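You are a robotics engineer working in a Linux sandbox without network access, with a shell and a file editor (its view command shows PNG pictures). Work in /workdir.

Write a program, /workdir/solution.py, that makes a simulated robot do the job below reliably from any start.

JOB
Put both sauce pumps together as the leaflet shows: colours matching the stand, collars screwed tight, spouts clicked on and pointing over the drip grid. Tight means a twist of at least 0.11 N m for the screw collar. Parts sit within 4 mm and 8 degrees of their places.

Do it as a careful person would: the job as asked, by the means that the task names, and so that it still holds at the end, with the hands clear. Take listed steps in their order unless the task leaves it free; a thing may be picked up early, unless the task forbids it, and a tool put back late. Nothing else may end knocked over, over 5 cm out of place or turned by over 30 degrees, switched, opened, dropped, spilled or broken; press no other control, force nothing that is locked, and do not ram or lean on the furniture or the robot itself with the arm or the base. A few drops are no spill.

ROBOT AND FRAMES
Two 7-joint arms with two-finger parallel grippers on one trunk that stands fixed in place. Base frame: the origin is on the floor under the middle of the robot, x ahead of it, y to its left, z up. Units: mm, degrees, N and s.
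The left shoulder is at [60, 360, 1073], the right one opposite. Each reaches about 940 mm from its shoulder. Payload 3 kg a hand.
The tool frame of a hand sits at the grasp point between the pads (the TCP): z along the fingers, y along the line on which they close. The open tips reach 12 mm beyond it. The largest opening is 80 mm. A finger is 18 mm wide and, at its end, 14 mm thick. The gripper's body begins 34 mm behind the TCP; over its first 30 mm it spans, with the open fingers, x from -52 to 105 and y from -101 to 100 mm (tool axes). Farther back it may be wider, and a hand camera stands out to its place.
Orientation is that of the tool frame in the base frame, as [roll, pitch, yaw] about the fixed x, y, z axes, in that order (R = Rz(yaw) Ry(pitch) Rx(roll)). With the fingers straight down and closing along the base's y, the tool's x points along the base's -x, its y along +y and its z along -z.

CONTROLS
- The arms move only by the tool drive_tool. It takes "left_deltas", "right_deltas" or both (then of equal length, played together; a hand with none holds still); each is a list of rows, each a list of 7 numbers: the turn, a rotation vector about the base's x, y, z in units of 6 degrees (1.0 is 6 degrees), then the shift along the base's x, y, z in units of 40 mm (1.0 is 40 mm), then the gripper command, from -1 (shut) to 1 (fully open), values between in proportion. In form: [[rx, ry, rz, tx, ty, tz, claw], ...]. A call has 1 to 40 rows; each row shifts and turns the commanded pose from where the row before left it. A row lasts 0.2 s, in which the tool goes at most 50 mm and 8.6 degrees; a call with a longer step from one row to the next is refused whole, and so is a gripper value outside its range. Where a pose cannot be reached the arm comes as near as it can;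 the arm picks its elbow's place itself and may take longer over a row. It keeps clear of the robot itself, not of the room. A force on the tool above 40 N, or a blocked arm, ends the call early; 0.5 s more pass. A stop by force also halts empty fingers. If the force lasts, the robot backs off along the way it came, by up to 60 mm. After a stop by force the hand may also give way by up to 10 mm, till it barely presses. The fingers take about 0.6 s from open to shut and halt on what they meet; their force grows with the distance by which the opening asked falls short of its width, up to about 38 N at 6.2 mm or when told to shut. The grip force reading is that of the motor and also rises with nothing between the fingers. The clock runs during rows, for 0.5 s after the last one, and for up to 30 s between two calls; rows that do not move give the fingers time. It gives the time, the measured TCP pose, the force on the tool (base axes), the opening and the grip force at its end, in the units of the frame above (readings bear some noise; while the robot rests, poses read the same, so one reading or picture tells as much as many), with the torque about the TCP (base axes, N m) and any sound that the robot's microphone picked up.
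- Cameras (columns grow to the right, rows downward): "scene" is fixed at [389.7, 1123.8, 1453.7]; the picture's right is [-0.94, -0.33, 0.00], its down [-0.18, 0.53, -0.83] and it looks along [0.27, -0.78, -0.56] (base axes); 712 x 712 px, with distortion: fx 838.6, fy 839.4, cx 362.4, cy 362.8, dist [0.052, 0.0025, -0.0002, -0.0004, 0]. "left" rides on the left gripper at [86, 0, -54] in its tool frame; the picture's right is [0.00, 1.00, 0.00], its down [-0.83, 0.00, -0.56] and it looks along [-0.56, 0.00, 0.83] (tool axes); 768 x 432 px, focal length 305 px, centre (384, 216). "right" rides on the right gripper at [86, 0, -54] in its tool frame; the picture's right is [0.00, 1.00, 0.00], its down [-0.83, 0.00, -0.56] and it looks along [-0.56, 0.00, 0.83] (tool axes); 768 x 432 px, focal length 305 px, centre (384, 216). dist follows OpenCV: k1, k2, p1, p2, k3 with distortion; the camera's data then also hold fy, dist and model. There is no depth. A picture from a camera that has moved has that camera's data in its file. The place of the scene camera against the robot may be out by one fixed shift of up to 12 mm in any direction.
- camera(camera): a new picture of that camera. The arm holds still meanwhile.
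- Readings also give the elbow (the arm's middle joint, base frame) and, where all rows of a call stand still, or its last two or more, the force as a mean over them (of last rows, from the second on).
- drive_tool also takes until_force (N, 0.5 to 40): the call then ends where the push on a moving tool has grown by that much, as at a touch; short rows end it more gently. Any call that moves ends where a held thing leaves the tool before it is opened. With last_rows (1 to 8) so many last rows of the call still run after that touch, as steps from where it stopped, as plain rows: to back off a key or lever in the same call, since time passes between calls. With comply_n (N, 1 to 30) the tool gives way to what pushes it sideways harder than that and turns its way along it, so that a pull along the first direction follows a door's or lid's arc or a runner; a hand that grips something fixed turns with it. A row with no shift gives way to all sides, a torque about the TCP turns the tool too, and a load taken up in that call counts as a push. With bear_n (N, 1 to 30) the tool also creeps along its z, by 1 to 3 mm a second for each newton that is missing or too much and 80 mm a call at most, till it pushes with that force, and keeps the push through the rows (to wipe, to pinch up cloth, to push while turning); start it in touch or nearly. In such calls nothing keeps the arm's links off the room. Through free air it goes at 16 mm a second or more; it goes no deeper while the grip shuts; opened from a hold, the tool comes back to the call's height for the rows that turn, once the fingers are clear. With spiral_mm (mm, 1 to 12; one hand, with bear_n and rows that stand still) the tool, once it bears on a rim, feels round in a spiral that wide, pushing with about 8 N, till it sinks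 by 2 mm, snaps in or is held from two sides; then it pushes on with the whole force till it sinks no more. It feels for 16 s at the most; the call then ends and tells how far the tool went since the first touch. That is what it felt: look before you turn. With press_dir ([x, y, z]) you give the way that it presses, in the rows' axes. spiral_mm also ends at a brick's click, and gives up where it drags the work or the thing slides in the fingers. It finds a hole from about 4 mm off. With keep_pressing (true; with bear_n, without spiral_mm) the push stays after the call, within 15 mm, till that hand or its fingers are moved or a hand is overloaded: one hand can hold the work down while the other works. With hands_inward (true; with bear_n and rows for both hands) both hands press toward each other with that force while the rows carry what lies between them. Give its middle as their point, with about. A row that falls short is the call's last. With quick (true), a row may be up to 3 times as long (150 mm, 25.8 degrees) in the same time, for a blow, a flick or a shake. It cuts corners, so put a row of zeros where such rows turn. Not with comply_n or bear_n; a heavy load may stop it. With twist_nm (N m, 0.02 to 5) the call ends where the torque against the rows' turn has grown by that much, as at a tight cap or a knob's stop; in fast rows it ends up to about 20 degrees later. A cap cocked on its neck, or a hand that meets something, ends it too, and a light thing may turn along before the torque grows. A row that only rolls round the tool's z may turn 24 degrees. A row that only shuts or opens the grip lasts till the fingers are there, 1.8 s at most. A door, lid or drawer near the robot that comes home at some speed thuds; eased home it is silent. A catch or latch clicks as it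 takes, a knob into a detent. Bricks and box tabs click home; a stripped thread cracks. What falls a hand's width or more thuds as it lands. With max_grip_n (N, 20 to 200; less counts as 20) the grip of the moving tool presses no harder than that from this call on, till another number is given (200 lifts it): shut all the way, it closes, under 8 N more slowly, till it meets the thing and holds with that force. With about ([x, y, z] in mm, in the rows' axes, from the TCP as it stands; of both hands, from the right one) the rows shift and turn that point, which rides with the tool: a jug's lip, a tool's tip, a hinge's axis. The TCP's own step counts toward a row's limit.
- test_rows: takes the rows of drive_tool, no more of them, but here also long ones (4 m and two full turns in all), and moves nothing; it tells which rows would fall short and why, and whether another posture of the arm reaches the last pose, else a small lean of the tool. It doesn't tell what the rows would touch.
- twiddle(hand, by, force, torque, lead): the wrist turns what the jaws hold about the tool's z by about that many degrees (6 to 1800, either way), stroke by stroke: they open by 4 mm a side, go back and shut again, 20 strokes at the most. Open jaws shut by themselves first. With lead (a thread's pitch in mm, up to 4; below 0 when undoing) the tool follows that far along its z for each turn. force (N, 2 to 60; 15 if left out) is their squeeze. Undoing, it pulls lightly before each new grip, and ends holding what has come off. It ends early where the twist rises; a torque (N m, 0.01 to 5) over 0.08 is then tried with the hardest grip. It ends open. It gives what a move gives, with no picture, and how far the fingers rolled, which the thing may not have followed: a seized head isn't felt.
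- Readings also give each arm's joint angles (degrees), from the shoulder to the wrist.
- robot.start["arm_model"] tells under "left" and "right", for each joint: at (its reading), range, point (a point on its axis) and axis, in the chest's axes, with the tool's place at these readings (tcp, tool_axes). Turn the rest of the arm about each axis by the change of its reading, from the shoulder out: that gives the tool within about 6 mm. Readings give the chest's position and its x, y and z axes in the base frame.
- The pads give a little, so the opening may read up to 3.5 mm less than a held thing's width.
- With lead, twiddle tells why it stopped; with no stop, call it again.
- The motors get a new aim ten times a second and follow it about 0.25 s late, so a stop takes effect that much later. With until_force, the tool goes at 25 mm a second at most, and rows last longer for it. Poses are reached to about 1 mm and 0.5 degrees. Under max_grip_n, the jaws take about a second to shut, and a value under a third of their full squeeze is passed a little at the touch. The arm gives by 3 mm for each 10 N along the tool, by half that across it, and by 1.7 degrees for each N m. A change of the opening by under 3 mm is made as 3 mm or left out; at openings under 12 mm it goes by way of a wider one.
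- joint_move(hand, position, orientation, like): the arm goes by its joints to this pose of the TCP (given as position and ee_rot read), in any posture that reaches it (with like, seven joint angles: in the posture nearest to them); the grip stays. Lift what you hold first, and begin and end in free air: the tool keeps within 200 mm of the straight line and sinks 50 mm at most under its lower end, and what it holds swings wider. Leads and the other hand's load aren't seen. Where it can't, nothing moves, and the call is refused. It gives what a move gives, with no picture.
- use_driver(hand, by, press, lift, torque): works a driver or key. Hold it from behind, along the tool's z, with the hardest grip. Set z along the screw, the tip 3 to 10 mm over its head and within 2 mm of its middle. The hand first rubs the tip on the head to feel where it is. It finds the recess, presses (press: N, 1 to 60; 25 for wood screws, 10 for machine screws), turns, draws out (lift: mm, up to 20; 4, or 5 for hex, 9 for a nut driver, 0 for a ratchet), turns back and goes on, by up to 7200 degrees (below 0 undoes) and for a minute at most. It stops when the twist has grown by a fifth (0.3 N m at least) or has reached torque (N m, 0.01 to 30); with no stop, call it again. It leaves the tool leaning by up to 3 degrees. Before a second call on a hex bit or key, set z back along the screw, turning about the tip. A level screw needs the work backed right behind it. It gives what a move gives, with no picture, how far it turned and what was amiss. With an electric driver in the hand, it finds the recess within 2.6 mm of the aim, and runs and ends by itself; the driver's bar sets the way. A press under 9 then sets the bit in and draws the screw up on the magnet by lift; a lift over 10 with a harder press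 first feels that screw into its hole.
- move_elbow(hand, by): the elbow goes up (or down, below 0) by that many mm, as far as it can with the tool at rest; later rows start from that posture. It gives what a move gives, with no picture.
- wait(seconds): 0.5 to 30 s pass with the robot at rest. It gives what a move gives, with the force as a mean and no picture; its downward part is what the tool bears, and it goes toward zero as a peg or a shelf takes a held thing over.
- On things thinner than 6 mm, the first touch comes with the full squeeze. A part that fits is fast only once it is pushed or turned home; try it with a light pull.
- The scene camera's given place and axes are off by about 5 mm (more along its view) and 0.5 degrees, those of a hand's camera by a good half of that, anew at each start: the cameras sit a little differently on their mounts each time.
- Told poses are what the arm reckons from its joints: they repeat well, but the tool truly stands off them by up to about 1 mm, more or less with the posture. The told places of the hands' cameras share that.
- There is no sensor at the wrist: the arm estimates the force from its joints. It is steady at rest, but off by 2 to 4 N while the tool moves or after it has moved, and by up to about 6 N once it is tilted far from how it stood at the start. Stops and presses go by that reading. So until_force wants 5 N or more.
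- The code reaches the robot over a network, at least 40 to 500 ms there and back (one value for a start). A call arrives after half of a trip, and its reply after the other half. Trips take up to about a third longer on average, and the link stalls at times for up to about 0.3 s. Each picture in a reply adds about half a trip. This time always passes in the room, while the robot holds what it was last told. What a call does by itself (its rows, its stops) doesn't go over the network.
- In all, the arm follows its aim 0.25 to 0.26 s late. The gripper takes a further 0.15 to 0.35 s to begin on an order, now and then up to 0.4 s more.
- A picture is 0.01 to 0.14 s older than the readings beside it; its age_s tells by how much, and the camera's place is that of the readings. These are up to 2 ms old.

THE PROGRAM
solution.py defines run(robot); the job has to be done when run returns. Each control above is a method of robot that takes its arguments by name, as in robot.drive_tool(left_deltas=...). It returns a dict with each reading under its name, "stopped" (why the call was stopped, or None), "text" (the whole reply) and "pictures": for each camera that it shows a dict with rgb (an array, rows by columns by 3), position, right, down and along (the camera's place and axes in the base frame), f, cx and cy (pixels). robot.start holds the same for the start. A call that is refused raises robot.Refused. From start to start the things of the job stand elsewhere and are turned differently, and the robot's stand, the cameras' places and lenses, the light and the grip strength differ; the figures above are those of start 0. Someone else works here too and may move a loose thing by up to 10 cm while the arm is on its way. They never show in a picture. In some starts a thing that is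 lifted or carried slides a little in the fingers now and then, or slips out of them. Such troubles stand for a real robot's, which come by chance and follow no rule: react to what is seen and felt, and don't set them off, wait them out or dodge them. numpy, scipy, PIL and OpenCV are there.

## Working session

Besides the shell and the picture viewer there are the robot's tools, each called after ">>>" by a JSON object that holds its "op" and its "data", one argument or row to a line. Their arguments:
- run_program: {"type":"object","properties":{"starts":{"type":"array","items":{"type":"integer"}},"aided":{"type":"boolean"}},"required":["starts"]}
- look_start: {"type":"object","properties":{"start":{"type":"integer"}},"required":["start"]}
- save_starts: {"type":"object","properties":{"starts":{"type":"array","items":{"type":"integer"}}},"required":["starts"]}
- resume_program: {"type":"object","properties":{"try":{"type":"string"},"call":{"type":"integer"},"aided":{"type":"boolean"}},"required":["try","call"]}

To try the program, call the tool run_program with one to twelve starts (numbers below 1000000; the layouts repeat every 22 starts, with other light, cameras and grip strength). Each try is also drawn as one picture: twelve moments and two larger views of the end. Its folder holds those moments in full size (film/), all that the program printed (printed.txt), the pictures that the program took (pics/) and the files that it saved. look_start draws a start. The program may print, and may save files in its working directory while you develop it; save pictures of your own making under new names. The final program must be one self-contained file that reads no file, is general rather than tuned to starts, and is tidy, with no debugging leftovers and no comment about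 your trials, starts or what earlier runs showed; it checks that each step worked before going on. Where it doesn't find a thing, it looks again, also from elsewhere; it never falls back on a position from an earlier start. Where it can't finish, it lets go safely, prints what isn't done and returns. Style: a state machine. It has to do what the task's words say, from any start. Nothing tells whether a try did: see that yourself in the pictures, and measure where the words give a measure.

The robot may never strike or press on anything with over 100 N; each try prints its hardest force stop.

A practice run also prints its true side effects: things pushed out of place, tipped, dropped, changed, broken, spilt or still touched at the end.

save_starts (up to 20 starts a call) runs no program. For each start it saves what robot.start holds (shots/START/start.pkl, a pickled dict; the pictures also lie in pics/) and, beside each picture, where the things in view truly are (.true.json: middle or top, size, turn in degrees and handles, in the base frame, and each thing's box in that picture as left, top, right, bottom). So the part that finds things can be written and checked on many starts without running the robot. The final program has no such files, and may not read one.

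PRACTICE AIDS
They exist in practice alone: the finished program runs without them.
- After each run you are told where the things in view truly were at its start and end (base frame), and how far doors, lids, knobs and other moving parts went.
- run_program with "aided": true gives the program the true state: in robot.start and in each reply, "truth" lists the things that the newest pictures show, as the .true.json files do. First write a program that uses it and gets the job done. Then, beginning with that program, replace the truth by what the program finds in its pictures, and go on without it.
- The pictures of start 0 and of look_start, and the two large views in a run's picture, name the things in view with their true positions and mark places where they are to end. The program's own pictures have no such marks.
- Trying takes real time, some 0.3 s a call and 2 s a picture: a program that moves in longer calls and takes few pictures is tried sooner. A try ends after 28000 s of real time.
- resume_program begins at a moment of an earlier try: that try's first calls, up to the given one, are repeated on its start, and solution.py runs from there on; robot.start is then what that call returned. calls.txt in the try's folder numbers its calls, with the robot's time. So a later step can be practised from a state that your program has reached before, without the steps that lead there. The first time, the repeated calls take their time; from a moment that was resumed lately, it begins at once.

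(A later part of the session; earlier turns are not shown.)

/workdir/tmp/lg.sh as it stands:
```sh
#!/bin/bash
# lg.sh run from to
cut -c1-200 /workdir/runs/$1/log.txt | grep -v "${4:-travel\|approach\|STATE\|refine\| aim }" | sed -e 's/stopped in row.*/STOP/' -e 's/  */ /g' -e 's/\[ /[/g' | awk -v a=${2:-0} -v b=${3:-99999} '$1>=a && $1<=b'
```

>>> {"op": "run_program", "data": {
  "starts": [232,233,234,235,236,237,238,239,240,241,242,243]
}}

```text
start 232: the program ran to its end; ended at 932 s after 516 calls; force stops 0; side effects: none; picture: runs/025_start232/film.png
truly, at the start (base frame, mm): pump stand middle [669.0, 202.0, 765.0], turned -108.0 degrees; sesame oil jar middle [846.0, 640.0, 793.0], turned 158.0 degrees; pump barrel middle [829.0, 349.0, 793.0], turned 97.0 degrees; valve ball middle [783.0, 414.0, 755.0], turned 140.0 degrees; pump spring middle [719.0, 509.0, 765.0], turned 104.0 degrees; pump plunger middle [619.0, 644.0, 779.0], turned -116.0 degrees; soy sauce jar middle [812.0, -271.0, 790.0], turned 147.0 degrees; pump barrel middle [805.0, -159.0, 767.0], turned -175.0 degrees; valve ball middle [743.0, 44.0, 755.0], turned 140.0 degrees; pump spring middle [613.0, -79.0, 765.0], turned 136.0 degrees; pump plunger middle [665.0, -160.0, 779.0], turned 50.0 degrees; screw collar middle [641.0, 600.0, 757.0], turned -1.0 degrees; sesame oil spout middle [737.0, 633.0, 759.0], turned 121.0 degrees; screw collar middle [649.0, -11.0, 757.0], turned 148.0 degrees; soy sauce spout middle [599.0, -190.0, 753.0], turned 102.0 degrees; pump rack middle [748.0, -98.0, 782.0], turned -87.0 degrees
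truly, at the end (base frame, mm): pump stand middle [669.0, 202.0, 765.0], turned -108.0 degrees; sesame oil jar middle [702.0, 239.0, 793.0], turned -111.0 degrees; pump barrel middle [702.0, 239.0, 813.0], turned 70.0 degrees; pump plunger middle [702.0, 240.0, 876.0], turned -114.0 degrees; soy sauce jar middle [673.0, 152.0, 793.0], turned -110.0 degrees; pump barrel middle [672.0, 152.0, 813.0], turned 70.0 degrees; pump plunger middle [672.0, 153.0, 876.0], turned 18.0 degrees; screw collar middle [702.0, 239.0, 861.0], turned -116.0 degrees; sesame oil spout middle [676.0, 250.0, 908.0], turned -110.0 degrees; screw collar middle [672.0, 152.0, 861.0], turned 31.0 degrees; soy sauce spout middle [646.0, 163.0, 908.0], turned -110.0 degrees
Setback: the sesame oil spout slipped out of the fingers
Both pumps are put together.

start 233: the program ran to its end; ended at 1145 s after 656 calls; force stops 0; side effects: none; picture: runs/025_start233/film.png
truly, at the start (base frame, mm): pump stand middle [747.0, 220.0, 765.0], turned -179.0 degrees; sesame oil jar middle [929.0, 625.0, 793.0], turned 110.0 degrees; pump barrel middle [842.0, 375.0, 767.0], turned -7.0 degrees; valve ball middle [663.0, 490.0, 755.0], turned -141.0 degrees; pump spring middle [657.0, 443.0, 765.0], turned 112.0 degrees; pump plunger middle [585.0, 367.0, 771.0], turned 148.0 degrees; soy sauce jar middle [854.0, -242.0, 793.0], turned -132.0 degrees; pump barrel middle [869.0, -120.0, 767.0], turned 161.0 degrees; valve ball middle [759.0, -241.0, 755.0], turned -162.0 degrees; pump spring middle [726.0, -180.0, 765.0], turned 16.0 degrees; pump plunger middle [726.0, -22.0, 779.0], turned -100.0 degrees; screw collar middle [731.0, 648.0, 757.0], turned -103.0 degrees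; sesame oil spout middle [644.0, 632.0, 759.0], turned -92.0 degrees; screw collar middle [667.0, 29.0, 757.0], turned 26.0 degrees; soy sauce spout middle [616.0, -220.0, 753.0], turned 45.0 degrees; pump rack middle [767.0, 512.0, 782.0], turned -92.0 degrees
truly, at the end (base frame, mm): pump stand middle [747.0, 220.0, 765.0], turned -179.0 degrees; sesame oil jar middle [794.0, 202.0, 793.0], turned 0.0 degrees; pump barrel middle [701.0, 201.0, 813.0], turned 0.0 degrees; pump plunger middle [793.0, 203.0, 876.0], turned -61.0 degrees; soy sauce jar middle [701.0, 200.0, 793.0], turned 0.0 degrees; pump barrel middle [794.0, 202.0, 813.0], turned -1.0 degrees; pump plunger middle [702.0, 202.0, 876.0], turned 123.0 degrees; screw collar middle [794.0, 202.0, 861.0], turned -124.0 degrees; sesame oil spout middle [791.0, 231.0, 907.0], turned -178.0 degrees; screw collar middle [701.0, 201.0, 861.0], turned 97.0 degrees; soy sauce spout middle [701.0, 230.0, 907.0], turned -177.0 degrees
Setback: the barrel did not go in
Setback: the barrel did not go in
Setback: the barrel did not go in
Setback: the barrel did not go in
Setback: the plunger slipped out of the fingers
Both pumps are put together.

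start 234: the program ran to its end; ended at 980 s after 541 calls; force stops 0; side effects: none; picture: runs/025_start234/film.png
truly, at the start (base frame, mm): pump stand middle [681.0, 203.0, 765.0], turned -74.0 degrees; sesame oil jar middle [937.0, 340.0, 785.0], turned -52.0 degrees; pump barrel middle [831.0, 675.0, 793.0], turned 117.0 degrees; valve ball middle [630.0, 599.0, 755.0], turned -56.0 degrees; pump spring middle [699.0, 550.0, 765.0], turned 144.0 degrees; pump plunger middle [681.0, 442.0, 779.0], turned -110.0 degrees; soy sauce jar middle [822.0, -287.0, 785.0], turned -93.0 degrees; pump barrel middle [817.0, 17.0, 767.0], turned 159.0 degrees; valve ball middle [666.0, -64.0, 755.0], turned 52.0 degrees; pump spring middle [719.0, -62.0, 765.0], turned 136.0 degrees; pump plunger middle [641.0, -209.0, 779.0], turned -173.0 degrees; screw collar middle [769.0, 366.0, 757.0], turned 3.0 degrees; sesame oil spout middle [613.0, 511.0, 759.0], turned 0.0 degrees; screw collar middle [583.0, -203.0, 755.0], turned -100.0 degrees; soy sauce spout middle [723.0, -235.0, 759.0], turned 78.0 degrees; pump rack middle [758.0, -95.0, 782.0], turned -90.0 degrees
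truly, at the end (base frame, mm): pump stand middle [681.0, 203.0, 765.0], turned -74.0 degrees; sesame oil jar middle [688.0, 253.0, 793.0], turned 103.0 degrees; pump barrel middle [688.0, 253.0, 813.0], turned -78.0 degrees; pump plunger middle [687.0, 253.0, 876.0], turned -170.0 degrees; soy sauce jar middle [713.0, 164.0, 793.0], turned -76.0 degrees; pump barrel middle [713.0, 165.0, 813.0], turned 104.0 degrees; pump plunger middle [713.0, 164.0, 876.0], turned -4.0 degrees; screw collar middle [713.0, 165.0, 861.0], turned 57.0 degrees; sesame oil spout middle [660.0, 247.0, 907.0], turned -77.0 degrees; screw collar middle [688.0, 253.0, 861.0], turned -48.0 degrees; soy sauce spout middle [686.0, 156.0, 908.0], turned -76.0 degrees
Setback: the right arm was stopped on its way
Setback: the barrel slipped out of the fingers
Both pumps are put together.

start 235: the program ran to its end; ended at 1053 s after 604 calls; force stops 0; side effects: none; picture: runs/025_start235/film.png
truly, at the start (base frame, mm): pump stand middle [712.0, 214.0, 765.0], turned 12.0 degrees; sesame oil jar middle [863.0, 568.0, 793.0], turned -92.0 degrees; pump barrel middle [826.0, 418.0, 767.0], turned -60.0 degrees; valve ball middle [776.0, 568.0, 755.0], turned -151.0 degrees; pump spring middle [741.0, 608.0, 765.0], turned 44.0 degrees; pump plunger middle [717.0, 527.0, 779.0], turned -4.0 degrees; soy sauce jar middle [843.0, -100.0, 793.0], turned -78.0 degrees; pump barrel middle [873.0, 11.0, 767.0], turned 138.0 degrees; valve ball middle [610.0, -111.0, 755.0], turned -79.0 degrees; pump spring middle [794.0, -183.0, 765.0], turned 94.0 degrees; pump plunger middle [586.0, 15.0, 771.0], turned -120.0 degrees; screw collar middle [755.0, 669.0,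 755.0], turned 145.0 degrees; sesame oil spout middle [634.0, 684.0, 750.0], turned 164.0 degrees; screw collar middle [667.0, -158.0, 757.0], turned 133.0 degrees; soy sauce spout middle [708.0, -244.0, 759.0], turned 34.0 degrees; pump rack middle [775.0, -94.0, 782.0], turned -91.0 degrees
truly, at the end (base frame, mm): pump stand middle [712.0, 214.0, 765.0], turned 12.0 degrees; sesame oil jar middle [662.0, 224.0, 793.0], turned 12.0 degrees; pump barrel middle [753.0, 243.0, 813.0], turned 11.0 degrees; pump plunger middle [662.0, 222.0, 876.0], turned -167.0 degrees; soy sauce jar middle [753.0, 243.0, 793.0], turned 10.0 degrees; pump barrel middle [661.0, 223.0, 813.0], turned -168.0 degrees; pump plunger middle [753.0, 242.0, 876.0], turned -61.0 degrees; screw collar middle [753.0, 243.0, 861.0], turned -164.0 degrees; sesame oil spout middle [669.0, 195.0, 908.0], turned 12.0 degrees; screw collar middle [661.0, 223.0, 861.0], turned -17.0 degrees; soy sauce spout middle [758.0, 215.0, 908.0], turned 11.0 degrees
Setback: the sesame oil jar is no longer where it was
Setback: the left arm was stopped on its way
Setback: the soy sauce jar slipped out of the fingers
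Both pumps are put together.

start 236: the program ran to its end; ended at 1036 s after 560 calls; force stops 0; side effects: none; picture: runs/025_start236/film.png
truly, at the start (base frame, mm): pump stand middle [750.0, 224.0, 765.0], turned 49.0 degrees; sesame oil jar middle [934.0, 593.0, 792.0], turned 67.0 degrees; pump barrel middle [827.0, 388.0, 767.0], turned -3.0 degrees; valve ball middle [651.0, 567.0, 755.0], turned 127.0 degrees; pump spring middle [571.0, 573.0, 748.0], turned 89.0 degrees; pump plunger middle [708.0, 387.0, 779.0], turned 7.0 degrees; soy sauce jar middle [838.0, -166.0, 793.0], turned -62.0 degrees; pump barrel middle [808.0, 43.0, 764.0], turned 95.0 degrees; valve ball middle [737.0, 45.0, 755.0], turned -178.0 degrees; pump spring middle [579.0, 12.0, 757.0], turned -126.0 degrees; pump plunger middle [657.0, -234.0, 779.0], turned 114.0 degrees; screw collar middle [684.0, 508.0, 757.0], turned -144.0 degrees; sesame oil spout middle [794.0, 679.0, 752.0], turned 106.0 degrees; screw collar middle [708.0, -64.0, 757.0], turned -83.0 degrees; soy sauce spout middle [612.0, -80.0, 759.0], turned 65.0 degrees; pump rack middle [758.0, -95.0, 782.0], turned -90.0 degrees
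truly, at the end (base frame, mm): pump stand middle [750.0, 224.0, 765.0], turned 49.0 degrees; sesame oil jar middle [705.0, 202.0, 793.0], turned 46.0 degrees; pump barrel middle [705.0, 202.0, 813.0], turned -134.0 degrees; pump plunger middle [705.0, 201.0, 876.0], turned -133.0 degrees; soy sauce jar middle [765.0, 272.0, 793.0], turned 46.0 degrees; pump barrel middle [765.0, 272.0, 813.0], turned -134.0 degrees; pump plunger middle [766.0, 271.0, 876.0], turned -54.0 degrees; screw collar middle [705.0, 202.0, 861.0], turned 102.0 degrees; sesame oil spout middle [725.0, 182.0, 908.0], turned 47.0 degrees; screw collar middle [765.0, 272.0, 861.0], turned -29.0 degrees; soy sauce spout middle [787.0, 252.0, 907.0], turned 46.0 degrees
Both pumps are put together.

start 237: the program ran to its end; ended at 761 s after 479 calls; force stops 0; side effects: none; picture: runs/025_start237/film.png
truly, at the start (base frame, mm): pump stand middle [744.0, 154.0, 765.0], turned -52.0 degrees; sesame oil jar middle [952.0, 552.0, 790.0], turned 126.0 degrees; pump barrel middle [825.0, 445.0, 767.0], turned 71.0 degrees; valve ball middle [590.0, 394.0, 755.0], turned -151.0 degrees; pump spring middle [664.0, 316.0, 765.0], turned -172.0 degrees; pump plunger middle [715.0, 444.0, 779.0], turned -16.0 degrees; soy sauce jar middle [834.0, -214.0, 793.0], turned -75.0 degrees; pump barrel middle [844.0, -117.0, 804.0], turned -38.0 degrees; valve ball middle [798.0, 47.0, 747.0], turned 110.0 degrees; pump spring middle [772.0, -68.0, 765.0], turned 110.0 degrees; pump plunger middle [593.0, 48.0, 747.0], turned 7.0 degrees; screw collar middle [662.0, 528.0, 757.0], turned 45.0 degrees; sesame oil spout middle [747.0, 579.0, 759.0], turned 53.0 degrees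; screw collar middle [695.0, -111.0, 757.0], turned 75.0 degrees; soy sauce spout middle [606.0, -248.0, 765.0], turned 90.0 degrees; pump rack middle [754.0, 451.0, 782.0], turned -93.0 degrees
truly, at the end (base frame, mm): pump stand middle [744.0, 154.0, 765.0], turned -52.0 degrees; sesame oil jar middle [732.0, 203.0, 793.0], turned 126.0 degrees; pump barrel middle [789.0, 133.0, 813.0], turned -52.0 degrees; valve ball middle [787.0, 135.0, 804.0], turned 109.0 degrees; pump spring middle [733.0, 204.0, 828.0], turned -79.0 degrees; pump plunger middle [715.0, 444.0, 779.0], turned -16.0 degrees; soy sauce jar middle [789.0, 132.0, 793.0], turned -52.0 degrees; pump barrel middle [732.0, 203.0, 813.0], turned -56.0 degrees; pump spring middle [795.0, 158.0, 864.0], turned -165.0 degrees; pump plunger middle [593.0, 48.0, 747.0], turned 7.0 degrees; screw collar middle [662.0, 528.0, 757.0], turned 45.0 degrees; sesame oil spout middle [747.0, 579.0, 759.0], turned 53.0 degrees; screw collar middle [695.0, -111.0, 757.0], turned 75.0 degrees; soy sauce spout middle [606.0, -248.0, 765.0], turned 90.0 degrees
Setback: the spring has turned between the fingers
Setback: the spring did not go in
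Setback: the spring is not clearly seen in its place
Setback: the spring is not clearly seen in its place
Setback: the spring is not in its place
Setback: no spring is to be found on the table; one may sit on the pump
Setback: the spring is not clearly seen in its place
Setback: the spring is not clearly seen in its place
Setback: the spring is not in its place
Setback: no spring is to be found on the table; one may sit on the pump
Setback: the spring is not clearly seen in its place
Not done: spring (soy sauce pump), plunger (sesame oil pump), plunger (soy sauce pump), collar (sesame oil pump), collar (soy sauce pump), sesame oil spout (sesame oil pump), soy sauce spout (soy sauce pump)

start 238: the program ran to its end; ended at 1166 s after 538 calls; force stops 0; side effects: none; picture: runs/025_start238/film.png
truly, at the start (base frame, mm): pump stand middle [792.0, 158.0, 765.0], turned -177.0 degrees; sesame oil jar middle [961.0, 306.0, 790.0], turned 99.0 degrees; pump barrel middle [819.0, 376.0, 767.0], turned -72.0 degrees; valve ball middle [781.0, 507.0, 755.0], turned 160.0 degrees; pump spring middle [579.0, 480.0, 757.0], turned 18.0 degrees; pump plunger middle [745.0, 418.0, 779.0], turned -119.0 degrees; soy sauce jar middle [840.0, -177.0, 793.0], turned -29.0 degrees; pump barrel middle [806.0, -18.0, 766.0], turned 11.0 degrees; valve ball middle [597.0, -47.0, 755.0], turned 95.0 degrees; pump spring middle [664.0, -99.0, 765.0], turned 111.0 degrees; pump plunger middle [732.0, -298.0, 779.0], turned -47.0 degrees; screw collar middle [637.0, 468.0, 757.0], turned 19.0 degrees; sesame oil spout middle [748.0, 632.0, 753.0], turned 157.0 degrees; screw collar middle [694.0, -36.0, 757.0], turned 69.0 degrees; soy sauce spout middle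 [640.0, -219.0, 759.0], turned 109.0 degrees; pump rack middle [759.0, -168.0, 782.0], turned -82.0 degrees
truly, at the end (base frame, mm): pump stand middle [792.0, 158.0, 765.0], turned -177.0 degrees; sesame oil jar middle [838.0, 141.0, 793.0], turned 3.0 degrees; pump barrel middle [846.0, 140.0, 817.0], turned -87.0 degrees; pump plunger middle [839.0, 141.0, 880.0], turned -88.0 degrees; soy sauce jar middle [747.0, 135.0, 793.0], turned 2.0 degrees; pump barrel middle [747.0, 135.0, 813.0], turned 4.0 degrees; pump plunger middle [746.0, 136.0, 876.0], turned 165.0 degrees; screw collar middle [747.0, 135.0, 861.0], turned -141.0 degrees; sesame oil spout middle [833.0, 169.0, 911.0], turned -175.0 degrees; screw collar middle [841.0, 140.0, 865.0], turned 28.0 degrees; soy sauce spout middle [744.0, 164.0, 908.0], turned -178.0 degrees
Setback: the collar is not clearly seen in its place
Setback: the sesame oil spout could not be reached
Both pumps are put together.

start 239: the program ran to its end; ended at 1003 s after 556 calls; force stops 0; side effects: none; picture: runs/025_start239/film.png
truly, at the start (base frame, mm): pump stand middle [705.0, 218.0, 765.0], turned 115.0 degrees; sesame oil jar middle [842.0, 543.0, 793.0], turned 38.0 degrees; pump barrel middle [834.0, 686.0, 793.0], turned 33.0 degrees; valve ball middle [761.0, 646.0, 755.0], turned 35.0 degrees; pump spring middle [768.0, 476.0, 765.0], turned 21.0 degrees; pump plunger middle [612.0, 437.0, 779.0], turned -46.0 degrees; soy sauce jar middle [834.0, -273.0, 790.0], turned 56.0 degrees; pump barrel middle [817.0, -19.0, 767.0], turned -130.0 degrees; valve ball middle [610.0, -45.0, 755.0], turned 109.0 degrees; pump spring middle [645.0, 72.0, 748.0], turned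 -3.0 degrees; pump plunger middle [625.0, -135.0, 779.0], turned 5.0 degrees; screw collar middle [671.0, 476.0, 757.0], turned -88.0 degrees; sesame oil spout middle [674.0, 661.0, 759.0], turned 135.0 degrees; screw collar middle [679.0, -90.0, 757.0], turned -144.0 degrees; soy sauce spout middle [673.0, -231.0, 759.0], turned 5.0 degrees; pump rack middle [752.0, -97.0, 782.0], turned -91.0 degrees
truly, at the end (base frame, mm): pump stand middle [705.0, 218.0, 765.0], turned 115.0 degrees; sesame oil jar middle [706.0, 168.0, 793.0], turned -67.0 degrees; pump barrel middle [705.0, 168.0, 813.0], turned 114.0 degrees; pump plunger middle [707.0, 168.0, 876.0], turned 7.0 degrees; soy sauce jar middle [667.0, 251.0, 793.0], turned 113.0 degrees; pump barrel middle [667.0, 251.0, 813.0], turned -69.0 degrees; pump plunger middle [668.0, 250.0, 876.0], turned 164.0 degrees; screw collar middle [705.0, 168.0, 861.0], turned -87.0 degrees; sesame oil spout middle [732.0, 179.0, 908.0], turned 114.0 degrees; screw collar middle [667.0, 251.0, 861.0], turned 133.0 degrees; soy sauce spout middle [693.0, 261.0, 908.0], turned 115.0 degrees
Setback: the spring could not be reached
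Setback: the spring could not be reached
Both pumps are put together.

start 240: the program ran to its end; ended at 1048 s after 529 calls; force stops 0; side effects: none; picture: runs/025_start240/film.png
truly, at the start (base frame, mm): pump stand middle [763.0, 206.0, 765.0], turned 14.0 degrees; sesame oil jar middle [917.0, 615.0, 793.0], turned -106.0 degrees; pump barrel middle [833.0, 372.0, 793.0], turned -83.0 degrees; valve ball middle [672.0, 673.0, 755.0], turned 147.0 degrees; pump spring middle [604.0, 516.0, 765.0], turned 71.0 degrees; pump plunger middle [670.0, 422.0, 779.0], turned -42.0 degrees; soy sauce jar middle [814.0, -168.0, 793.0], turned 145.0 degrees; pump barrel middle [886.0, 5.0, 766.0], turned 132.0 degrees; valve ball middle [645.0, -67.0, 755.0], turned -62.0 degrees; pump spring middle [597.0, -227.0, 765.0], turned -71.0 degrees; pump plunger middle [773.0, -74.0, 779.0], turned 137.0 degrees; screw collar middle [600.0, 394.0, 755.0], turned 161.0 degrees; sesame oil spout middle [786.0, 502.0, 759.0], turned 147.0 degrees; screw collar middle [662.0, -16.0, 757.0], turned -139.0 degrees; soy sauce spout middle [693.0, -232.0, 759.0], turned 83.0 degrees
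truly, at the end (base frame, mm): pump stand middle [763.0, 206.0, 765.0], turned 14.0 degrees; sesame oil jar middle [713.0, 214.0, 793.0], turned 12.0 degrees; pump barrel middle [713.0, 215.0, 813.0], turned -168.0 degrees; pump plunger middle [713.0, 213.0, 876.0], turned -132.0 degrees; soy sauce jar middle [802.0, 237.0, 793.0], turned 13.0 degrees; pump barrel middle [802.0, 237.0, 813.0], turned 14.0 degrees; pump plunger middle [802.0, 236.0, 876.0], turned -6.0 degrees; screw collar middle [802.0, 237.0, 861.0], turned 111.0 degrees; sesame oil spout middle [718.0, 186.0, 908.0], turned 12.0 degrees; screw collar middle [713.0, 215.0, 861.0], turned -73.0 degrees; soy sauce spout middle [809.0, 208.0, 908.0], turned 14.0 degrees
Both pumps are put together.

start 241: the program ran to its end; ended at 1163 s after 588 calls; force stops 0; side effects: none; picture: runs/025_start241/film.png
truly, at the start (base frame, mm): pump stand middle [812.0, 205.0, 765.0], turned 95.0 degrees; sesame oil jar middle [811.0, 511.0, 793.0], turned -59.0 degrees; pump barrel middle [931.0, 384.0, 793.0], turned -175.0 degrees; valve ball middle [721.0, 562.0, 755.0], turned -49.0 degrees; pump spring middle [716.0, 637.0, 765.0], turned 55.0 degrees; pump plunger middle [695.0, 511.0, 779.0], turned 85.0 degrees; soy sauce jar middle [911.0, -274.0, 789.0], turned 166.0 degrees; pump barrel middle [866.0, -75.0, 770.0], turned -29.0 degrees; valve ball middle [702.0, 35.0, 755.0], turned -57.0 degrees; pump spring middle [656.0, -237.0, 765.0], turned 175.0 degrees; pump plunger middle [691.0, -211.0, 779.0], turned 98.0 degrees; screw collar middle [599.0, 451.0, 757.0], turned 25.0 degrees; sesame oil spout middle [690.0, 382.0, 759.0], turned -10.0 degrees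; screw collar middle [641.0, -26.0, 757.0], turned 30.0 degrees; soy sauce spout middle [695.0, -93.0, 759.0], turned -93.0 degrees; pump rack middle [781.0, -97.0, 782.0], turned -89.0 degrees
truly, at the end (base frame, mm): pump stand middle [812.0, 205.0, 765.0], turned 95.0 degrees; sesame oil jar middle [796.0, 157.0, 793.0], turned -87.0 degrees; pump barrel middle [796.0, 157.0, 813.0], turned 93.0 degrees; pump plunger middle [797.0, 157.0, 876.0], turned 1.0 degrees; soy sauce jar middle [788.0, 249.0, 793.0], turned -87.0 degrees; pump barrel middle [788.0, 249.0, 813.0], turned -87.0 degrees; pump plunger middle [789.0, 249.0, 876.0], turned -4.0 degrees; screw collar middle [788.0, 249.0, 861.0], turned 146.0 degrees; sesame oil spout middle [825.0, 159.0, 907.0], turned 95.0 degrees; screw collar middle [796.0, 157.0, 861.0], turned -153.0 degrees; soy sauce spout middle [817.0, 253.0, 908.0], turned 98.0 degrees
Setback: the sesame oil jar slipped out of the fingers
Both pumps are put together.

start 242: the program ran to its end; ended at 983 s after 540 calls; force stops 0; side effects: none; picture: runs/025_start242/film.png
truly, at the start (base frame, mm): pump stand middle [677.0, 211.0, 765.0], turned 101.0 degrees; sesame oil jar middle [821.0, 635.0, 793.0], turned 16.0 degrees; pump barrel middle [946.0, 378.0, 793.0], turned -170.0 degrees; valve ball middle [736.0, 669.0, 755.0], turned -139.0 degrees; pump spring middle [613.0, 457.0, 765.0], turned -151.0 degrees; pump plunger middle [691.0, 356.0, 771.0], turned 12.0 degrees; soy sauce jar middle [805.0, -214.0, 793.0], turned 118.0 degrees; pump barrel middle [834.0, 16.0, 767.0], turned -149.0 degrees; valve ball middle [686.0, -29.0, 755.0], turned -99.0 degrees; pump spring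 middle [693.0, -74.0, 765.0], turned -87.0 degrees; pump plunger middle [715.0, -145.0, 779.0], turned -141.0 degrees; screw collar middle [669.0, 421.0, 757.0], turned 70.0 degrees; sesame oil spout middle [725.0, 564.0, 759.0], turned -44.0 degrees; screw collar middle [690.0, 34.0, 757.0], turned -37.0 degrees; soy sauce spout middle [673.0, -241.0, 759.0], turned 4.0 degrees; pump rack middle [764.0, 530.0, 782.0], turned -91.0 degrees
truly, at the end (base frame, mm): pump stand middle [677.0, 211.0, 765.0], turned 101.0 degrees; sesame oil jar middle [665.0, 162.0, 793.0], turned 98.0 degrees; pump barrel middle [666.0, 162.0, 813.0], turned -82.0 degrees; pump plunger middle [667.0, 162.0, 876.0], turned 40.0 degrees; soy sauce jar middle [649.0, 253.0, 793.0], turned 99.0 degrees; pump barrel middle [648.0, 253.0, 813.0], turned -81.0 degrees; pump plunger middle [649.0, 253.0, 876.0], turned -122.0 degrees; screw collar middle [666.0, 162.0, 861.0], turned -141.0 degrees; sesame oil spout middle [694.0, 166.0, 908.0], turned 99.0 degrees; screw collar middle [648.0, 253.0, 861.0], turned -99.0 degrees; soy sauce spout middle [676.0, 256.0, 908.0], turned 99.0 degrees
Setback: the barrel was not gripped as planned
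Setback: the soy sauce spout could not be reached
Both pumps are put together.

start 243: the program ran to its end; ended at 1159 s after 543 calls; force stops 0; side effects: none; picture: runs/025_start243/film.png
truly, at the start (base frame, mm): pump stand middle [716.0, 214.0, 765.0], turned -89.0 degrees; sesame oil jar middle [900.0, 660.0, 793.0], turned 94.0 degrees; pump barrel middle [862.0, 377.0, 793.0], turned 128.0 degrees; valve ball middle [666.0, 672.0, 755.0], turned -73.0 degrees; pump spring middle [794.0, 415.0, 765.0], turned -51.0 degrees; pump plunger middle [731.0, 576.0, 779.0], turned 178.0 degrees; soy sauce jar middle [842.0, -123.0, 793.0], turned -34.0 degrees; pump barrel middle [944.0, -195.0, 793.0], turned -23.0 degrees; valve ball middle [725.0, -92.0, 755.0], turned 27.0 degrees; pump spring middle [782.0, -209.0, 765.0], turned 114.0 degrees; pump plunger middle [775.0, -136.0, 779.0], turned 180.0 degrees; screw collar middle [653.0, 546.0, 757.0], turned 177.0 degrees; sesame oil spout middle [718.0, 384.0, 756.0], turned -112.0 degrees; screw collar middle [611.0, -31.0, 757.0], turned 54.0 degrees; soy sauce spout middle [764.0, -40.0, 759.0], turned 80.0 degrees; pump rack middle [765.0, -84.0, 782.0], turned -90.0 degrees
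truly, at the end (base frame, mm): pump stand middle [716.0, 214.0, 765.0], turned -89.0 degrees; sesame oil jar middle [734.0, 261.0, 793.0], turned 90.0 degrees; pump barrel middle [734.0, 261.0, 813.0], turned -90.0 degrees; pump plunger middle [733.0, 261.0, 876.0], turned -72.0 degrees; soy sauce jar middle [737.0, 168.0, 793.0], turned -91.0 degrees; pump barrel middle [737.0, 168.0, 813.0], turned 89.0 degrees; pump plunger middle [736.0, 168.0, 876.0], turned 33.0 degrees; screw collar middle [734.0, 261.0, 861.0], turned 160.0 degrees; sesame oil spout middle [705.0, 260.0, 908.0], turned -88.0 degrees; screw collar middle [737.0, 168.0, 861.0], turned -60.0 degrees; soy sauce spout middle [708.0, 166.0, 907.0], turned -89.0 degrees
Setback: the soy sauce spout is no longer where it was
Both pumps are put together.
```

```bash
cd /workdir; ls runs/025_start238 && bash tmp/lg.sh 025_start238 0 480 | head -120
```

```text
calls.txt
film
film.png
log.txt
ov
pics
printed.txt
solution.py
74 #44 furniture [0.81, 0.76, 0.83] [array([0.3, 4.8, -3.1]), array([0.4, 1.4, 0.4])]
74 #44 found sesame oil jar@[961.8 307. 789.6] T7.8 0.83 0.50
74 #44 found soy sauce jar@[841. -178.6 793. ] T0.0 0.82 0.50
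74 #44 found barrel@[806.4 -18.4 766. ] T75.0 0.91 0.44
74 #44 found barrel@[819.4 377. 767.8] T73.0 0.90 0.44
74 #44 found sesame oil spout@[748.2 633.1 752.8] T12.2 0.89 0.59
74 #44 found soy sauce spout@[639.7 -219.8 759. ] T0.0 0.92 0.49
74 #44 found collar@[694. -36.6 757.3] T0.0 0.84 0.61
74 #44 found collar@[635.8 468.6 757.3] T0.0 0.88 0.52
74 #44 found plunger@[731.4 -299.7 779.7] T0.0 0.86 0.41
74 #44 found plunger@[745. 418.6 779.7] T0.0 0.86 0.31
74 #44 found spring@[578.4 480.9 757. ] T0.0 0.88 0.51
74 #44 found spring@[663.8 -99.7 765. ] T180.0 0.80 0.51
74 #44 found ball@[781.5 508.5 755. ] T0.0 0.76 0.55
74 #44 found ball@[596.5 -49. 752.9] T0.0 0.64 0.55
74 #44 plan sesame oil jar@[961.8 307. 789.6] T7.8 left 2.20 [0. 24. 80.] 45.00 37.28 False 71.00 None
107 #46 -> sesame oil jar@[960.8 306.3 789.6] T7.8 0.89 1.00 <22>
110 #48 -> sesame oil jar@[960.9 306.3 789.6] T7.8 0.78 1.00 <23>
118 #52 closed 55.90 56
118 #53 load sesame oil jar@[960.8 306. 789.6] T7.9 55.90 <24>
122 #55 refused 3 [4.3 58.5 -0.3 58. -18.9 28.4 -153. ] [-2.2 54.7 13.8 61.8 38.1 62.5 81. ]
122 #55 refused 2 [4.3 58.5 -0.3 58. -18.9 28.4 -153. ] [1. 56.6 6.8 59.9 9.6 45.4 -36. ]
128 #57 refused 2 [1.8 56.4 5.3 60.1 11.3 45.3 -36.9] [-2.2 54.7 13.8 61.8 38.1 62.5 81. ]
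133 #60 load sesame oil jar@[838. 140.2 910.4] T0.2 55.90 <25>
133 #60 track [790.5 158.3 739.9] -176.59 70 0.89
136 #62 load sesame oil jar@[837.3 141.6 861.8] T0.4 55.90 <26>
136 #62 track [790.4 158.2 739.9] -176.57 88 0.85
138 #64 load sesame oil jar@[836.9 141.1 845. ] T0.4 55.90 <27>
138 #64 track [790.4 158.4 740.1] -176.30 133 0.85
144 #66 touch [836.5 164.9 827.1] [0.3 0.1 0.6]
146 #67 touch [836.7 165. 827.1] [0.5 0.5 0.5]
146 #67 inserted -0.25 [0.5 0.5 0.5] STOP
158 #76 track [790.8 157.8 740. ] -176.73 795 0.77
158 #76 inspect sesame oil jar@[838.9 140.2 792.7] T0.9 0.88 [-1.6 0.7 7.7] -0.29 <28> <29>
158 #76 plan soy sauce jar@[841. -178.6 793. ] T0.0 right 1.04 [0. 0. 74.] 30.00 30.00 False 80.00 None
170 #79 -> soy sauce jar@[839.8 -177.3 793. ] T0.0 0.76 1.00 <30>
173 #81 -> soy sauce jar@[839.8 -177.3 793. ] T0.0 0.66 1.00 <31>
180 #85 closed 69.80 70
180 #86 load soy sauce jar@[840. -177.6 793.1] T0.2 69.80 <32>
186 #90 load soy sauce jar@[745.9 135.2 910.7] T0.1 69.80 <33>
186 #90 track [791.3 158. 740.9] -176.78 321 0.88
189 #92 load soy sauce jar@[746.2 135.1 862.9] T0.1 69.80 <34>
189 #92 track [791.3 157.5 740.6] -176.75 296 0.86
192 #94 load soy sauce jar@[746.2 134.5 846.1] T0.6 69.80 <35>
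192 #94 track [791.3 157.4 740.8] -176.59 279 0.84
197 #96 touch [746.4 134.7 822.5] [-0.1 1.4 0.7]
199 #97 touch [745.6 135.2 822.4] [-1.9 0.4 0.5]
199 #97 inserted -0.64 [-1.9 0.4 0.5] STOP
216 #106 track [791.8 157.7 740.1] -176.31 1352 0.80
216 #106 inspect soy sauce jar@[747. 134.7 792.6] T0.9 0.84 [-0.4 0.6 7.4] 0.35 <36> <37>
216 #106 plan barrel@[819.4 377. 767.8] T73.0 left 4.10 [0. 0. 104.6] 45.00 37.65 False 41.00 None
227 #109 -> barrel@[819.4 375. 767.8] T73.0 0.74 1.00 <38>
230 #111 -> barrel@[819.4 375. 767.8] T73.0 0.72 0.94 <39>
238 #115 closed 24.90 26
238 #116 load barrel@[819.2 375.2 767.8] T73.2 24.90 <40>
245 #120 load barrel@[838.9 140.9 917.7] T0.0 24.80 <41>
245 #120 track [791.4 156.7 740. ] -176.43 68 0.94
250 #122 load barrel@[839.1 139.4 844.7] T0.0 24.80 <42>
250 #122 track [791.6 157. 740.6] -176.42 81 0.94
252 #124 load barrel@[839.2 139.6 827.6] T0.0 24.80 <43>
252 #124 track [791.6 157.2 740.4] -176.39 111 0.95
255 #126 touch [839.7 140.1 865.7] [2.2 0.6 2.6]
257 #127 touch [839.7 140.3 865.7] [1.7 0.1 3.2]
257 #127 inserted 0.92 [1.7 0.1 3.2] STOP
270 #135 track [791.7 157.5 739.2] -176.37 1342 0.75
270 #135 inspect barrel@[839.8 140. 812.6] T0.8 0.77 [-1.1 1.2 20.4] 0.78 <44> <45>
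270 #135 plan barrel@[806.4 -18.4 766. ] T75.0 right 8.04 [16. 0. 83.] 90.00 17.82 False 80.00 [692. 65.4 744.3]
282 #138 -> barrel@[806.1 -17.6 766. ] T75.0 0.85 1.00 <46>
286 #140 -> barrel@[806.2 -17.6 766. ] T75.0 0.74 1.00 <47>
293 #144 closed 70.00 70
293 #145 load barrel@[806.5 -17.3 766. ] T75.0 70.00 <48>
303 #149 load barrel@[647.3 39.5 885. ] T73.2 70.00 <49>
308 #151 load barrel@[647.6 39.3 788.6] T73.3 70.00 <50>
313 #153 put down [0.2 -0.3 0.1] [0.5 1.9 0.2] STOP
317 #156 plan barrel@[648.1 39.8 759.5] T73.3 left 1.15 [0. 0. 103.8] 15.00 58.31 False 41.00 None
326 #160 -> barrel@[647.6 38.8 759.5] T73.3 0.87 1.00 <51>
329 #162 -> barrel@[647.7 38.9 759.5] T73.3 0.70 1.00 <52>
337 #166 closed 24.50 26
337 #167 load barrel@[647.8 38.3 759.3] T73.3 24.50 <53>
347 #173 load barrel@[746. 135.1 917.7] T0.3 24.50 <54>
347 #173 track [791.7 157.6 739.7] -176.54 422 0.81
352 #175 load barrel@[746.1 135.4 844.1] T0.3 24.50 <55>
352 #175 track [791.3 157.9 740.7] -176.58 261 0.71
354 #177 follow 0.82 0.65 0.72 0.77 [-0.2 -0. -0.1] [-0.1 -0.1 -0.1]
354 #177 load barrel@[745.9 135.8 827. ] T0.2 24.50 <56>
354 #177 track [791.4 157.9 740.4] -176.49 310 0.67
359 #179 inserted -0.16 [2.7 1.8 6.7] None
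370 #187 track [791.2 158. 740.4] -176.46 1772 0.75
370 #187 inspect barrel@[746.3 135.6 812.8] T1.0 0.80 [-0.6 0.1 19.4] -179.58 <57> <58>
370 #187 plan ball@[781.5 508.5 755. ] T0.0 left 0.10 [0. 0. 14.4] 10.00 10.00 False 29.00 None
376 #189 -> ball@[781. 507.5 755. ] T0.0 0.44 <59>
379 #191 -> ball@[781. 508. 755.] T0.0 0.45 <60>
387 #195 closed 12.60 14
387 #196 load ball@[780.5 508. 754.6] T0.1 12.60 <61>
397 #200 load ball@[838.6 140.3 924.4] T0.2 12.60 <62>
397 #200 track [791.7 157.4 740.2] -176.35 549 0.77
400 #202 load ball@[839.6 140.7 900.8] T0.2 12.60 <63>
400 #202 track [791.9 157.6 740.4] -176.33 500 0.75
402 #204 load ball@[839.1 139.6 883.1] T0.6 12.60 <64>
402 #204 track [791.9 157.7 740. ] -176.26 438 0.75
405 #206 inserted 0.93 [0.5 0.5 -0.1] None
414 #212 track [791.7 157.4 740.1] -176.39 607 0.76
414 #212 bore ball 0.66 <65>
414 #212 plan ball@[596.5 -49. 752.9] T0.0 left 0.68 [0. 0. 13.] 0.00 0.00 False 29.00 None
417 #214 -> ball@[596. -49. 752.9] T0.0 0.35 <66>
420 #216 -> ball@[595. -48.5 752.9] T0.0 0.34 <67>
427 #220 closed 12.70 14
427 #221 load ball@[595. -49.3 752.9] T0.2 12.70 <68>
433 #225 load ball@[745.7 135.5 924.2] T0.1 12.70 <69>
433 #225 track [792. 157.2 739.4] -176.11 849 0.75
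435 #227 load ball@[745.7 134.8 901.5] T0.1 12.70 <70>
435 #227 track [792.1 157.7 739.9] -176.02 836 0.76
437 #229 load ball@[746.2 135.6 882.7] T0.1 12.70 <71>
437 #229 track [792.5 157.8 739.7] -176.05 812 0.75
440 #231 inserted 0.80 [0.4 -1.6 1.1] None
448 #237 track [792.6 157.7 740.2] -176.48 302 0.77
448 #237 bore ball 0.68 <72>
448 #237 plan spring@[578.4 480.9 757. ] T0.0 left 0.11 [0. 0. 30.8] 10.00 10.00 False 30.20 None
452 #239 -> spring@[578.7 480.2 757. ] T0.0 0.70 1.00 <73>
455 #241 -> spring@[578.8 480.1 757. ] T0.0 0.72 1.00 <74>
```

View /workdir/runs/025_start238/film.png

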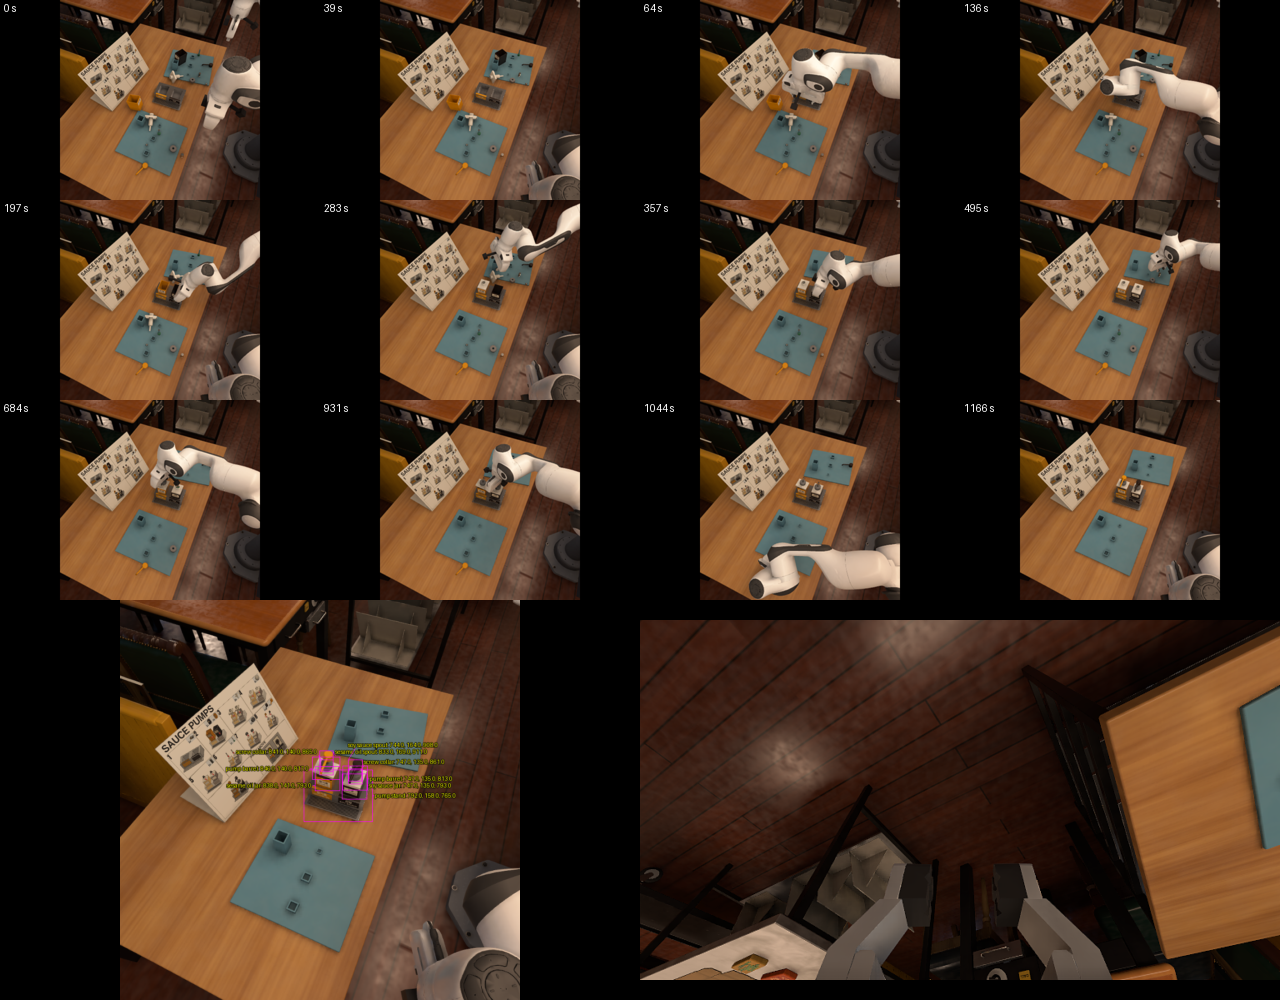

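```bash
cd /workdir && bash tmp/lg.sh 025_start238 600 1100 "travel\|approach\|refine\| aim \|load \|-> " | cut -c1-260
```

```text
601 #330 track [792. 157.6 740.1] -176.51 801 0.80
601 #330 lean [0.2 0. -0.2] 0.82 0.79
604 #332 track [792. 157.7 740.1] -176.54 781 0.79
604 #332 lean [0.3 0. -0.2] 0.74 0.67
608 #334 inserted -0.65 [-2.7 -0.1 5.5] None
614 #337 STATE choose plunger
614 #337 STATE inspect plunger
626 #342 track [792.2 157.8 739.5] -176.44 2081 0.78
626 #342 lean [0.5 0.1 -0. ] 0.86 0.79
626 #342 lean [-0.6 -3.5 0.9] 0.84 0.35
626 #342 inspect plunger@[746.2 134.8 875.8] T3.3 0.84 [1.2 -1.7 104.6] 0.44 <101> <102>
626 #342 STATE advance plunger
626 #342 STATE choose collar
626 #342 plan collar@[694. -36.6 757.3] T0.0 left 0.74 [0. 0. 19.3] 15.00 15.00 False 51.60 None
626 #342 STATE pick collar
643 #350 closed 35.90 36.60
647 #353 STATE fit_part collar
649 #355 track [791.8 157.3 740.3] -176.03 671 0.82
649 #355 lean [-0.1 -0.1 -0.3] 0.85 0.84
649 #355 lean [-0.9 -0.1 -0.3] 0.65 0.60
652 #357 track [791.9 157. 740.2] -176.20 659 0.84
652 #357 lean [-0.6 -0.2 -0.3] 0.83 0.79
655 #359 track [791.8 157.1 740.1] -176.28 596 0.82
662 #363 touch [840.3 140. 880.5] [1. -1.4 3.1]
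664 #364 touch [840.4 140. 880.5] [0.8 -1.4 3.3]
664 #364 inserted -0.67 [0.8 -1.4 3.3] STOP
669 #367 STATE choose collar
669 #367 STATE inspect collar
676 #373 track [791.6 157.4 739.1] -176.33 1924 0.77
676 #373 lean [2.5 -0.1 0.2] 0.79 0.44
676 #373 lean [0. -0.1 0.2] 0.77 0.74
676 #373 inspect collar@[839.4 140.4 869.7] T1.3 0.77 [-0.7 0.2 121.3] -15.90 <109> <110>
676 #373 STATE tighten collar
680 #375 track [791.6 157.6 739.4] -176.25 581 0.75
680 #375 lean [1.1 0.1 -0.3] 0.79 0.60
706 #377 twiddle [-1.6 2.1 2.3] 4.00 [3.3 64.9 26. 48.7 -25.5 66.7 -172.3] 54.50 ['fingers rolled: 360.0', 'strokes: 3']
738 #379 twiddle [-2.2 0.2 2.1] 4.02 [3.7 64.5 25.1 49.2 -25. 66.3 -172.1] 54.60 ['fingers rolled: 360.0', 'strokes: 3']
770 #381 twiddle [-0.6 0.3 0.7] 4.50 [3.7 64.6 24.8 49.3 -24.4 65.5 -172.5] 55.40 ['fingers rolled: 360.0', 'strokes: 3']
796 #383 twiddle [-3.4 -5.7 3.9] 3.91 [4.8 64.8 24.1 48.3 -24. 66.7 -171.8] 55.30 ['fingers rolled: 120.0', 'strokes: 2']
818 #385 twiddle [0. 1.3 1.6] 4.28 [6.9 64.1 18.4 48.5 -18.5 65.4 -132. ] 55.20 ['fingers rolled: 12.0', 'strokes: 2', 'stopped: the twist at the wrist rose to the torque asked for']
823 #388 STATE inspect collar
832 #394 track [791.6 157.7 739.8] -175.96 1966 0.60
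832 #394 lean [-0.4 1.7 0.5] 0.48 0.31
832 #394 lean [-2.3 -0.9 -0.3] 0.82 0.44
832 #394 inspect collar@[841.5 142.4 862.3] T1.7 0.51 [-2.4 -1.3 113.1] 2.24 <112> <113>
832 #394 SETBACK the collar is not clearly seen in its place
832 #394 STATE recover collar
832 #394 STATE choose collar
832 #394 STATE inspect collar
844 #400 track [791.4 157.8 740. ] -175.96 2566 0.62
844 #400 lean [-1.5 1.4 0.3] 0.54 0.42
844 #400 lean [0.1 0.2 0.1] 0.78 0.74
844 #400 inspect collar@[841.7 142.5 862.4] T1.4 0.56 [-2.9 -1.1 113.1] 2.22 <114> <115> <116>
844 #400 STATE advance collar
844 #400 STATE choose collar
844 #400 plan collar@[635.8 468.6 757.3] T0.0 left 0.38 [0. 0. 17.4] 0.00 0.00 False 51.60 None
844 #400 STATE pick collar
862 #408 closed 35.40 36.60
866 #411 STATE fit_part collar
870 #413 track [792.5 157.9 739.8] -175.94 953 0.69
870 #413 lean [1.2 -2.6 -0.2] 0.50 0.35
870 #413 lean [0.2 0.2 -0.1] 0.89 0.86
874 #415 track [792.5 157.9 740.5] -175.89 930 0.68
874 #415 lean [0.1 0. 0. ] 0.46 0.44
874 #415 lean [0.3 0.3 -0.1] 0.88 0.80
876 #417 track [792.4 157.7 740.8] -175.94 899 0.66
876 #417 lean [-0.2 -0. 0. ] 0.45 0.43
884 #421 touch [746.7 136.5 878.1] [1.5 -0.4 2.1]
886 #422 touch [746.7 136.5 878.1] [1.6 -0.2 1.6]
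886 #422 inserted -1.35 [1.6 -0.2 1.6] STOP
890 #425 STATE choose collar
890 #425 STATE inspect collar
897 #431 track [792.5 157.6 740.3] -176.10 1725 0.66
897 #431 lean [-0.4 0.7 0.5] 0.47 0.39
897 #431 lean [1.6 1. -0.2] 0.83 0.42
897 #431 inspect collar@[745.9 135.8 869.4] T1.3 0.79 [2.1 -1.3 119.7] 0.71 <123> <124>
897 #431 STATE tighten collar
904 #433 track [792.1 157.6 740.6] -176.37 939 0.69
904 #433 lean [0.4 2.8 -0.1] 0.59 0.49
904 #433 lean [0.1 0. 0.2] 0.82 0.78
929 #435 twiddle [-0. -0.2 -2.5] 0.10 [-6.9 48.6 33.3 82.3 -29.1 57.7 -165.1] 55.50 ['fingers rolled: 360.0', 'strokes: 3']
960 #437 twiddle [0.3 -0.2 -2.8] 0.14 [-6.8 48.8 33.3 82.1 -29.3 58. -164.9] 55.50 ['fingers rolled: 360.0', 'strokes: 3']
991 #439 twiddle [-1. 0.3 -2. ] 0.20 [-7.1 48.5 33.4 82.7 -29.4 57.7 -164.5] 56.00 ['fingers rolled: 360.0', 'strokes: 3']
1013 #441 twiddle [0.3 -0. -0.2] 0.20 [-8.2 49.2 35.1 82.4 -30.8 58. -174. ] 54.70 ['fingers rolled: 2.0', 'strokes: 2', 'stopped: the twist at the wrist rose to the torque asked for']
1018 #444 STATE inspect collar
1026 #450 track [792.8 157.4 739.4] -176.07 1739 0.65
1026 #450 lean [0.8 -3.3 0.1] 0.39 0.33
1026 #450 lean [-1.6 -1. 0.2] 0.83 0.52
1026 #450 inspect collar@[746.6 135.4 860.2] T2.3 0.77 [1.2 -1.3 111.4] 0.72 <126> <127>
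1026 #450 STATE advance collar
1026 #450 STATE choose sesame oil spout
1026 #450 plan sesame oil spout@[748.2 633.1 752.8] T12.2 left 0.96 [0. 0. 16.7] 20.00 32.04 False 43.00 None
1026 #450 STATE pick sesame oil spout
1042 #458 closed 26.50 28
1046 #461 STATE fit_part sesame oil spout
1049 #463 track [791.9 158. 740.1] -176.14 1037 0.70
1049 #463 lean [-2.3 1.2 -0.1] 0.64 0.45
1049 #463 lean [-0.2 0.1 -0.2] 0.86 0.84
1052 #465 track [792. 157.9 740.4] -176.20 1004 0.69
1052 #465 lean [-0.1 0. -0.2] 0.84 0.83
1054 #467 track [792.1 157.8 740.7] -176.11 946 0.66
1054 #467 lean [-0.2 0.1 -0.2] 0.81 0.77
1060 #471 touch [840.6 142.2 918. ] [2.4 -0.8 4.5]
1062 #472 touch [840.2 142.2 918.1] [1.6 -0.9 5. ]
1062 #472 inserted 2.47 [1.6 -0.9 5. ] STOP
1063 #473 pressed 3 [839.8 142.9 917.1] [3.9 -0.4 7.8] 0 None
1064 #474 pressed 6 [840.2 142.8 916.7] [4. -0.2 9.6] 0 None
1066 #475 pressed 9 [840.7 142.4 916.5] [3.3 -0.2 14.3] 0 None
1067 #476 pressed 12 [841.2 142.6 916.2] [3.9 0.7 17. ] 0 None
1068 #477 >> heard: snap
1068 #477 pressed 15 [841.5 142.7 914.9] [2.3 0.7 21. ] 1 None
1075 #481 STATE choose sesame oil spout
1075 #481 STATE inspect sesame oil spout
1082 #486 track [791.5 157.6 739.8] -176.44 1648 0.65
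1082 #486 lean [-0. -0. -0.] 0.77 0.76
1082 #486 inspect sesame oil spout@[810. 153.4 909.2] T5.6 0.73 [2.3 -4.3 161.1] -68.11 <134> <135>
1082 #486 STATE adjust_spout sesame oil spout
1088 #488 track [791.5 158.1 740.1] -176.47 779 0.68
1094 #490 SETBACK the sesame oil spout could not be reached
1094 #490 STATE recover sesame oil spout
1094 #490 STATE choose sesame oil spout
1094 #490 STATE inspect sesame oil spout
```

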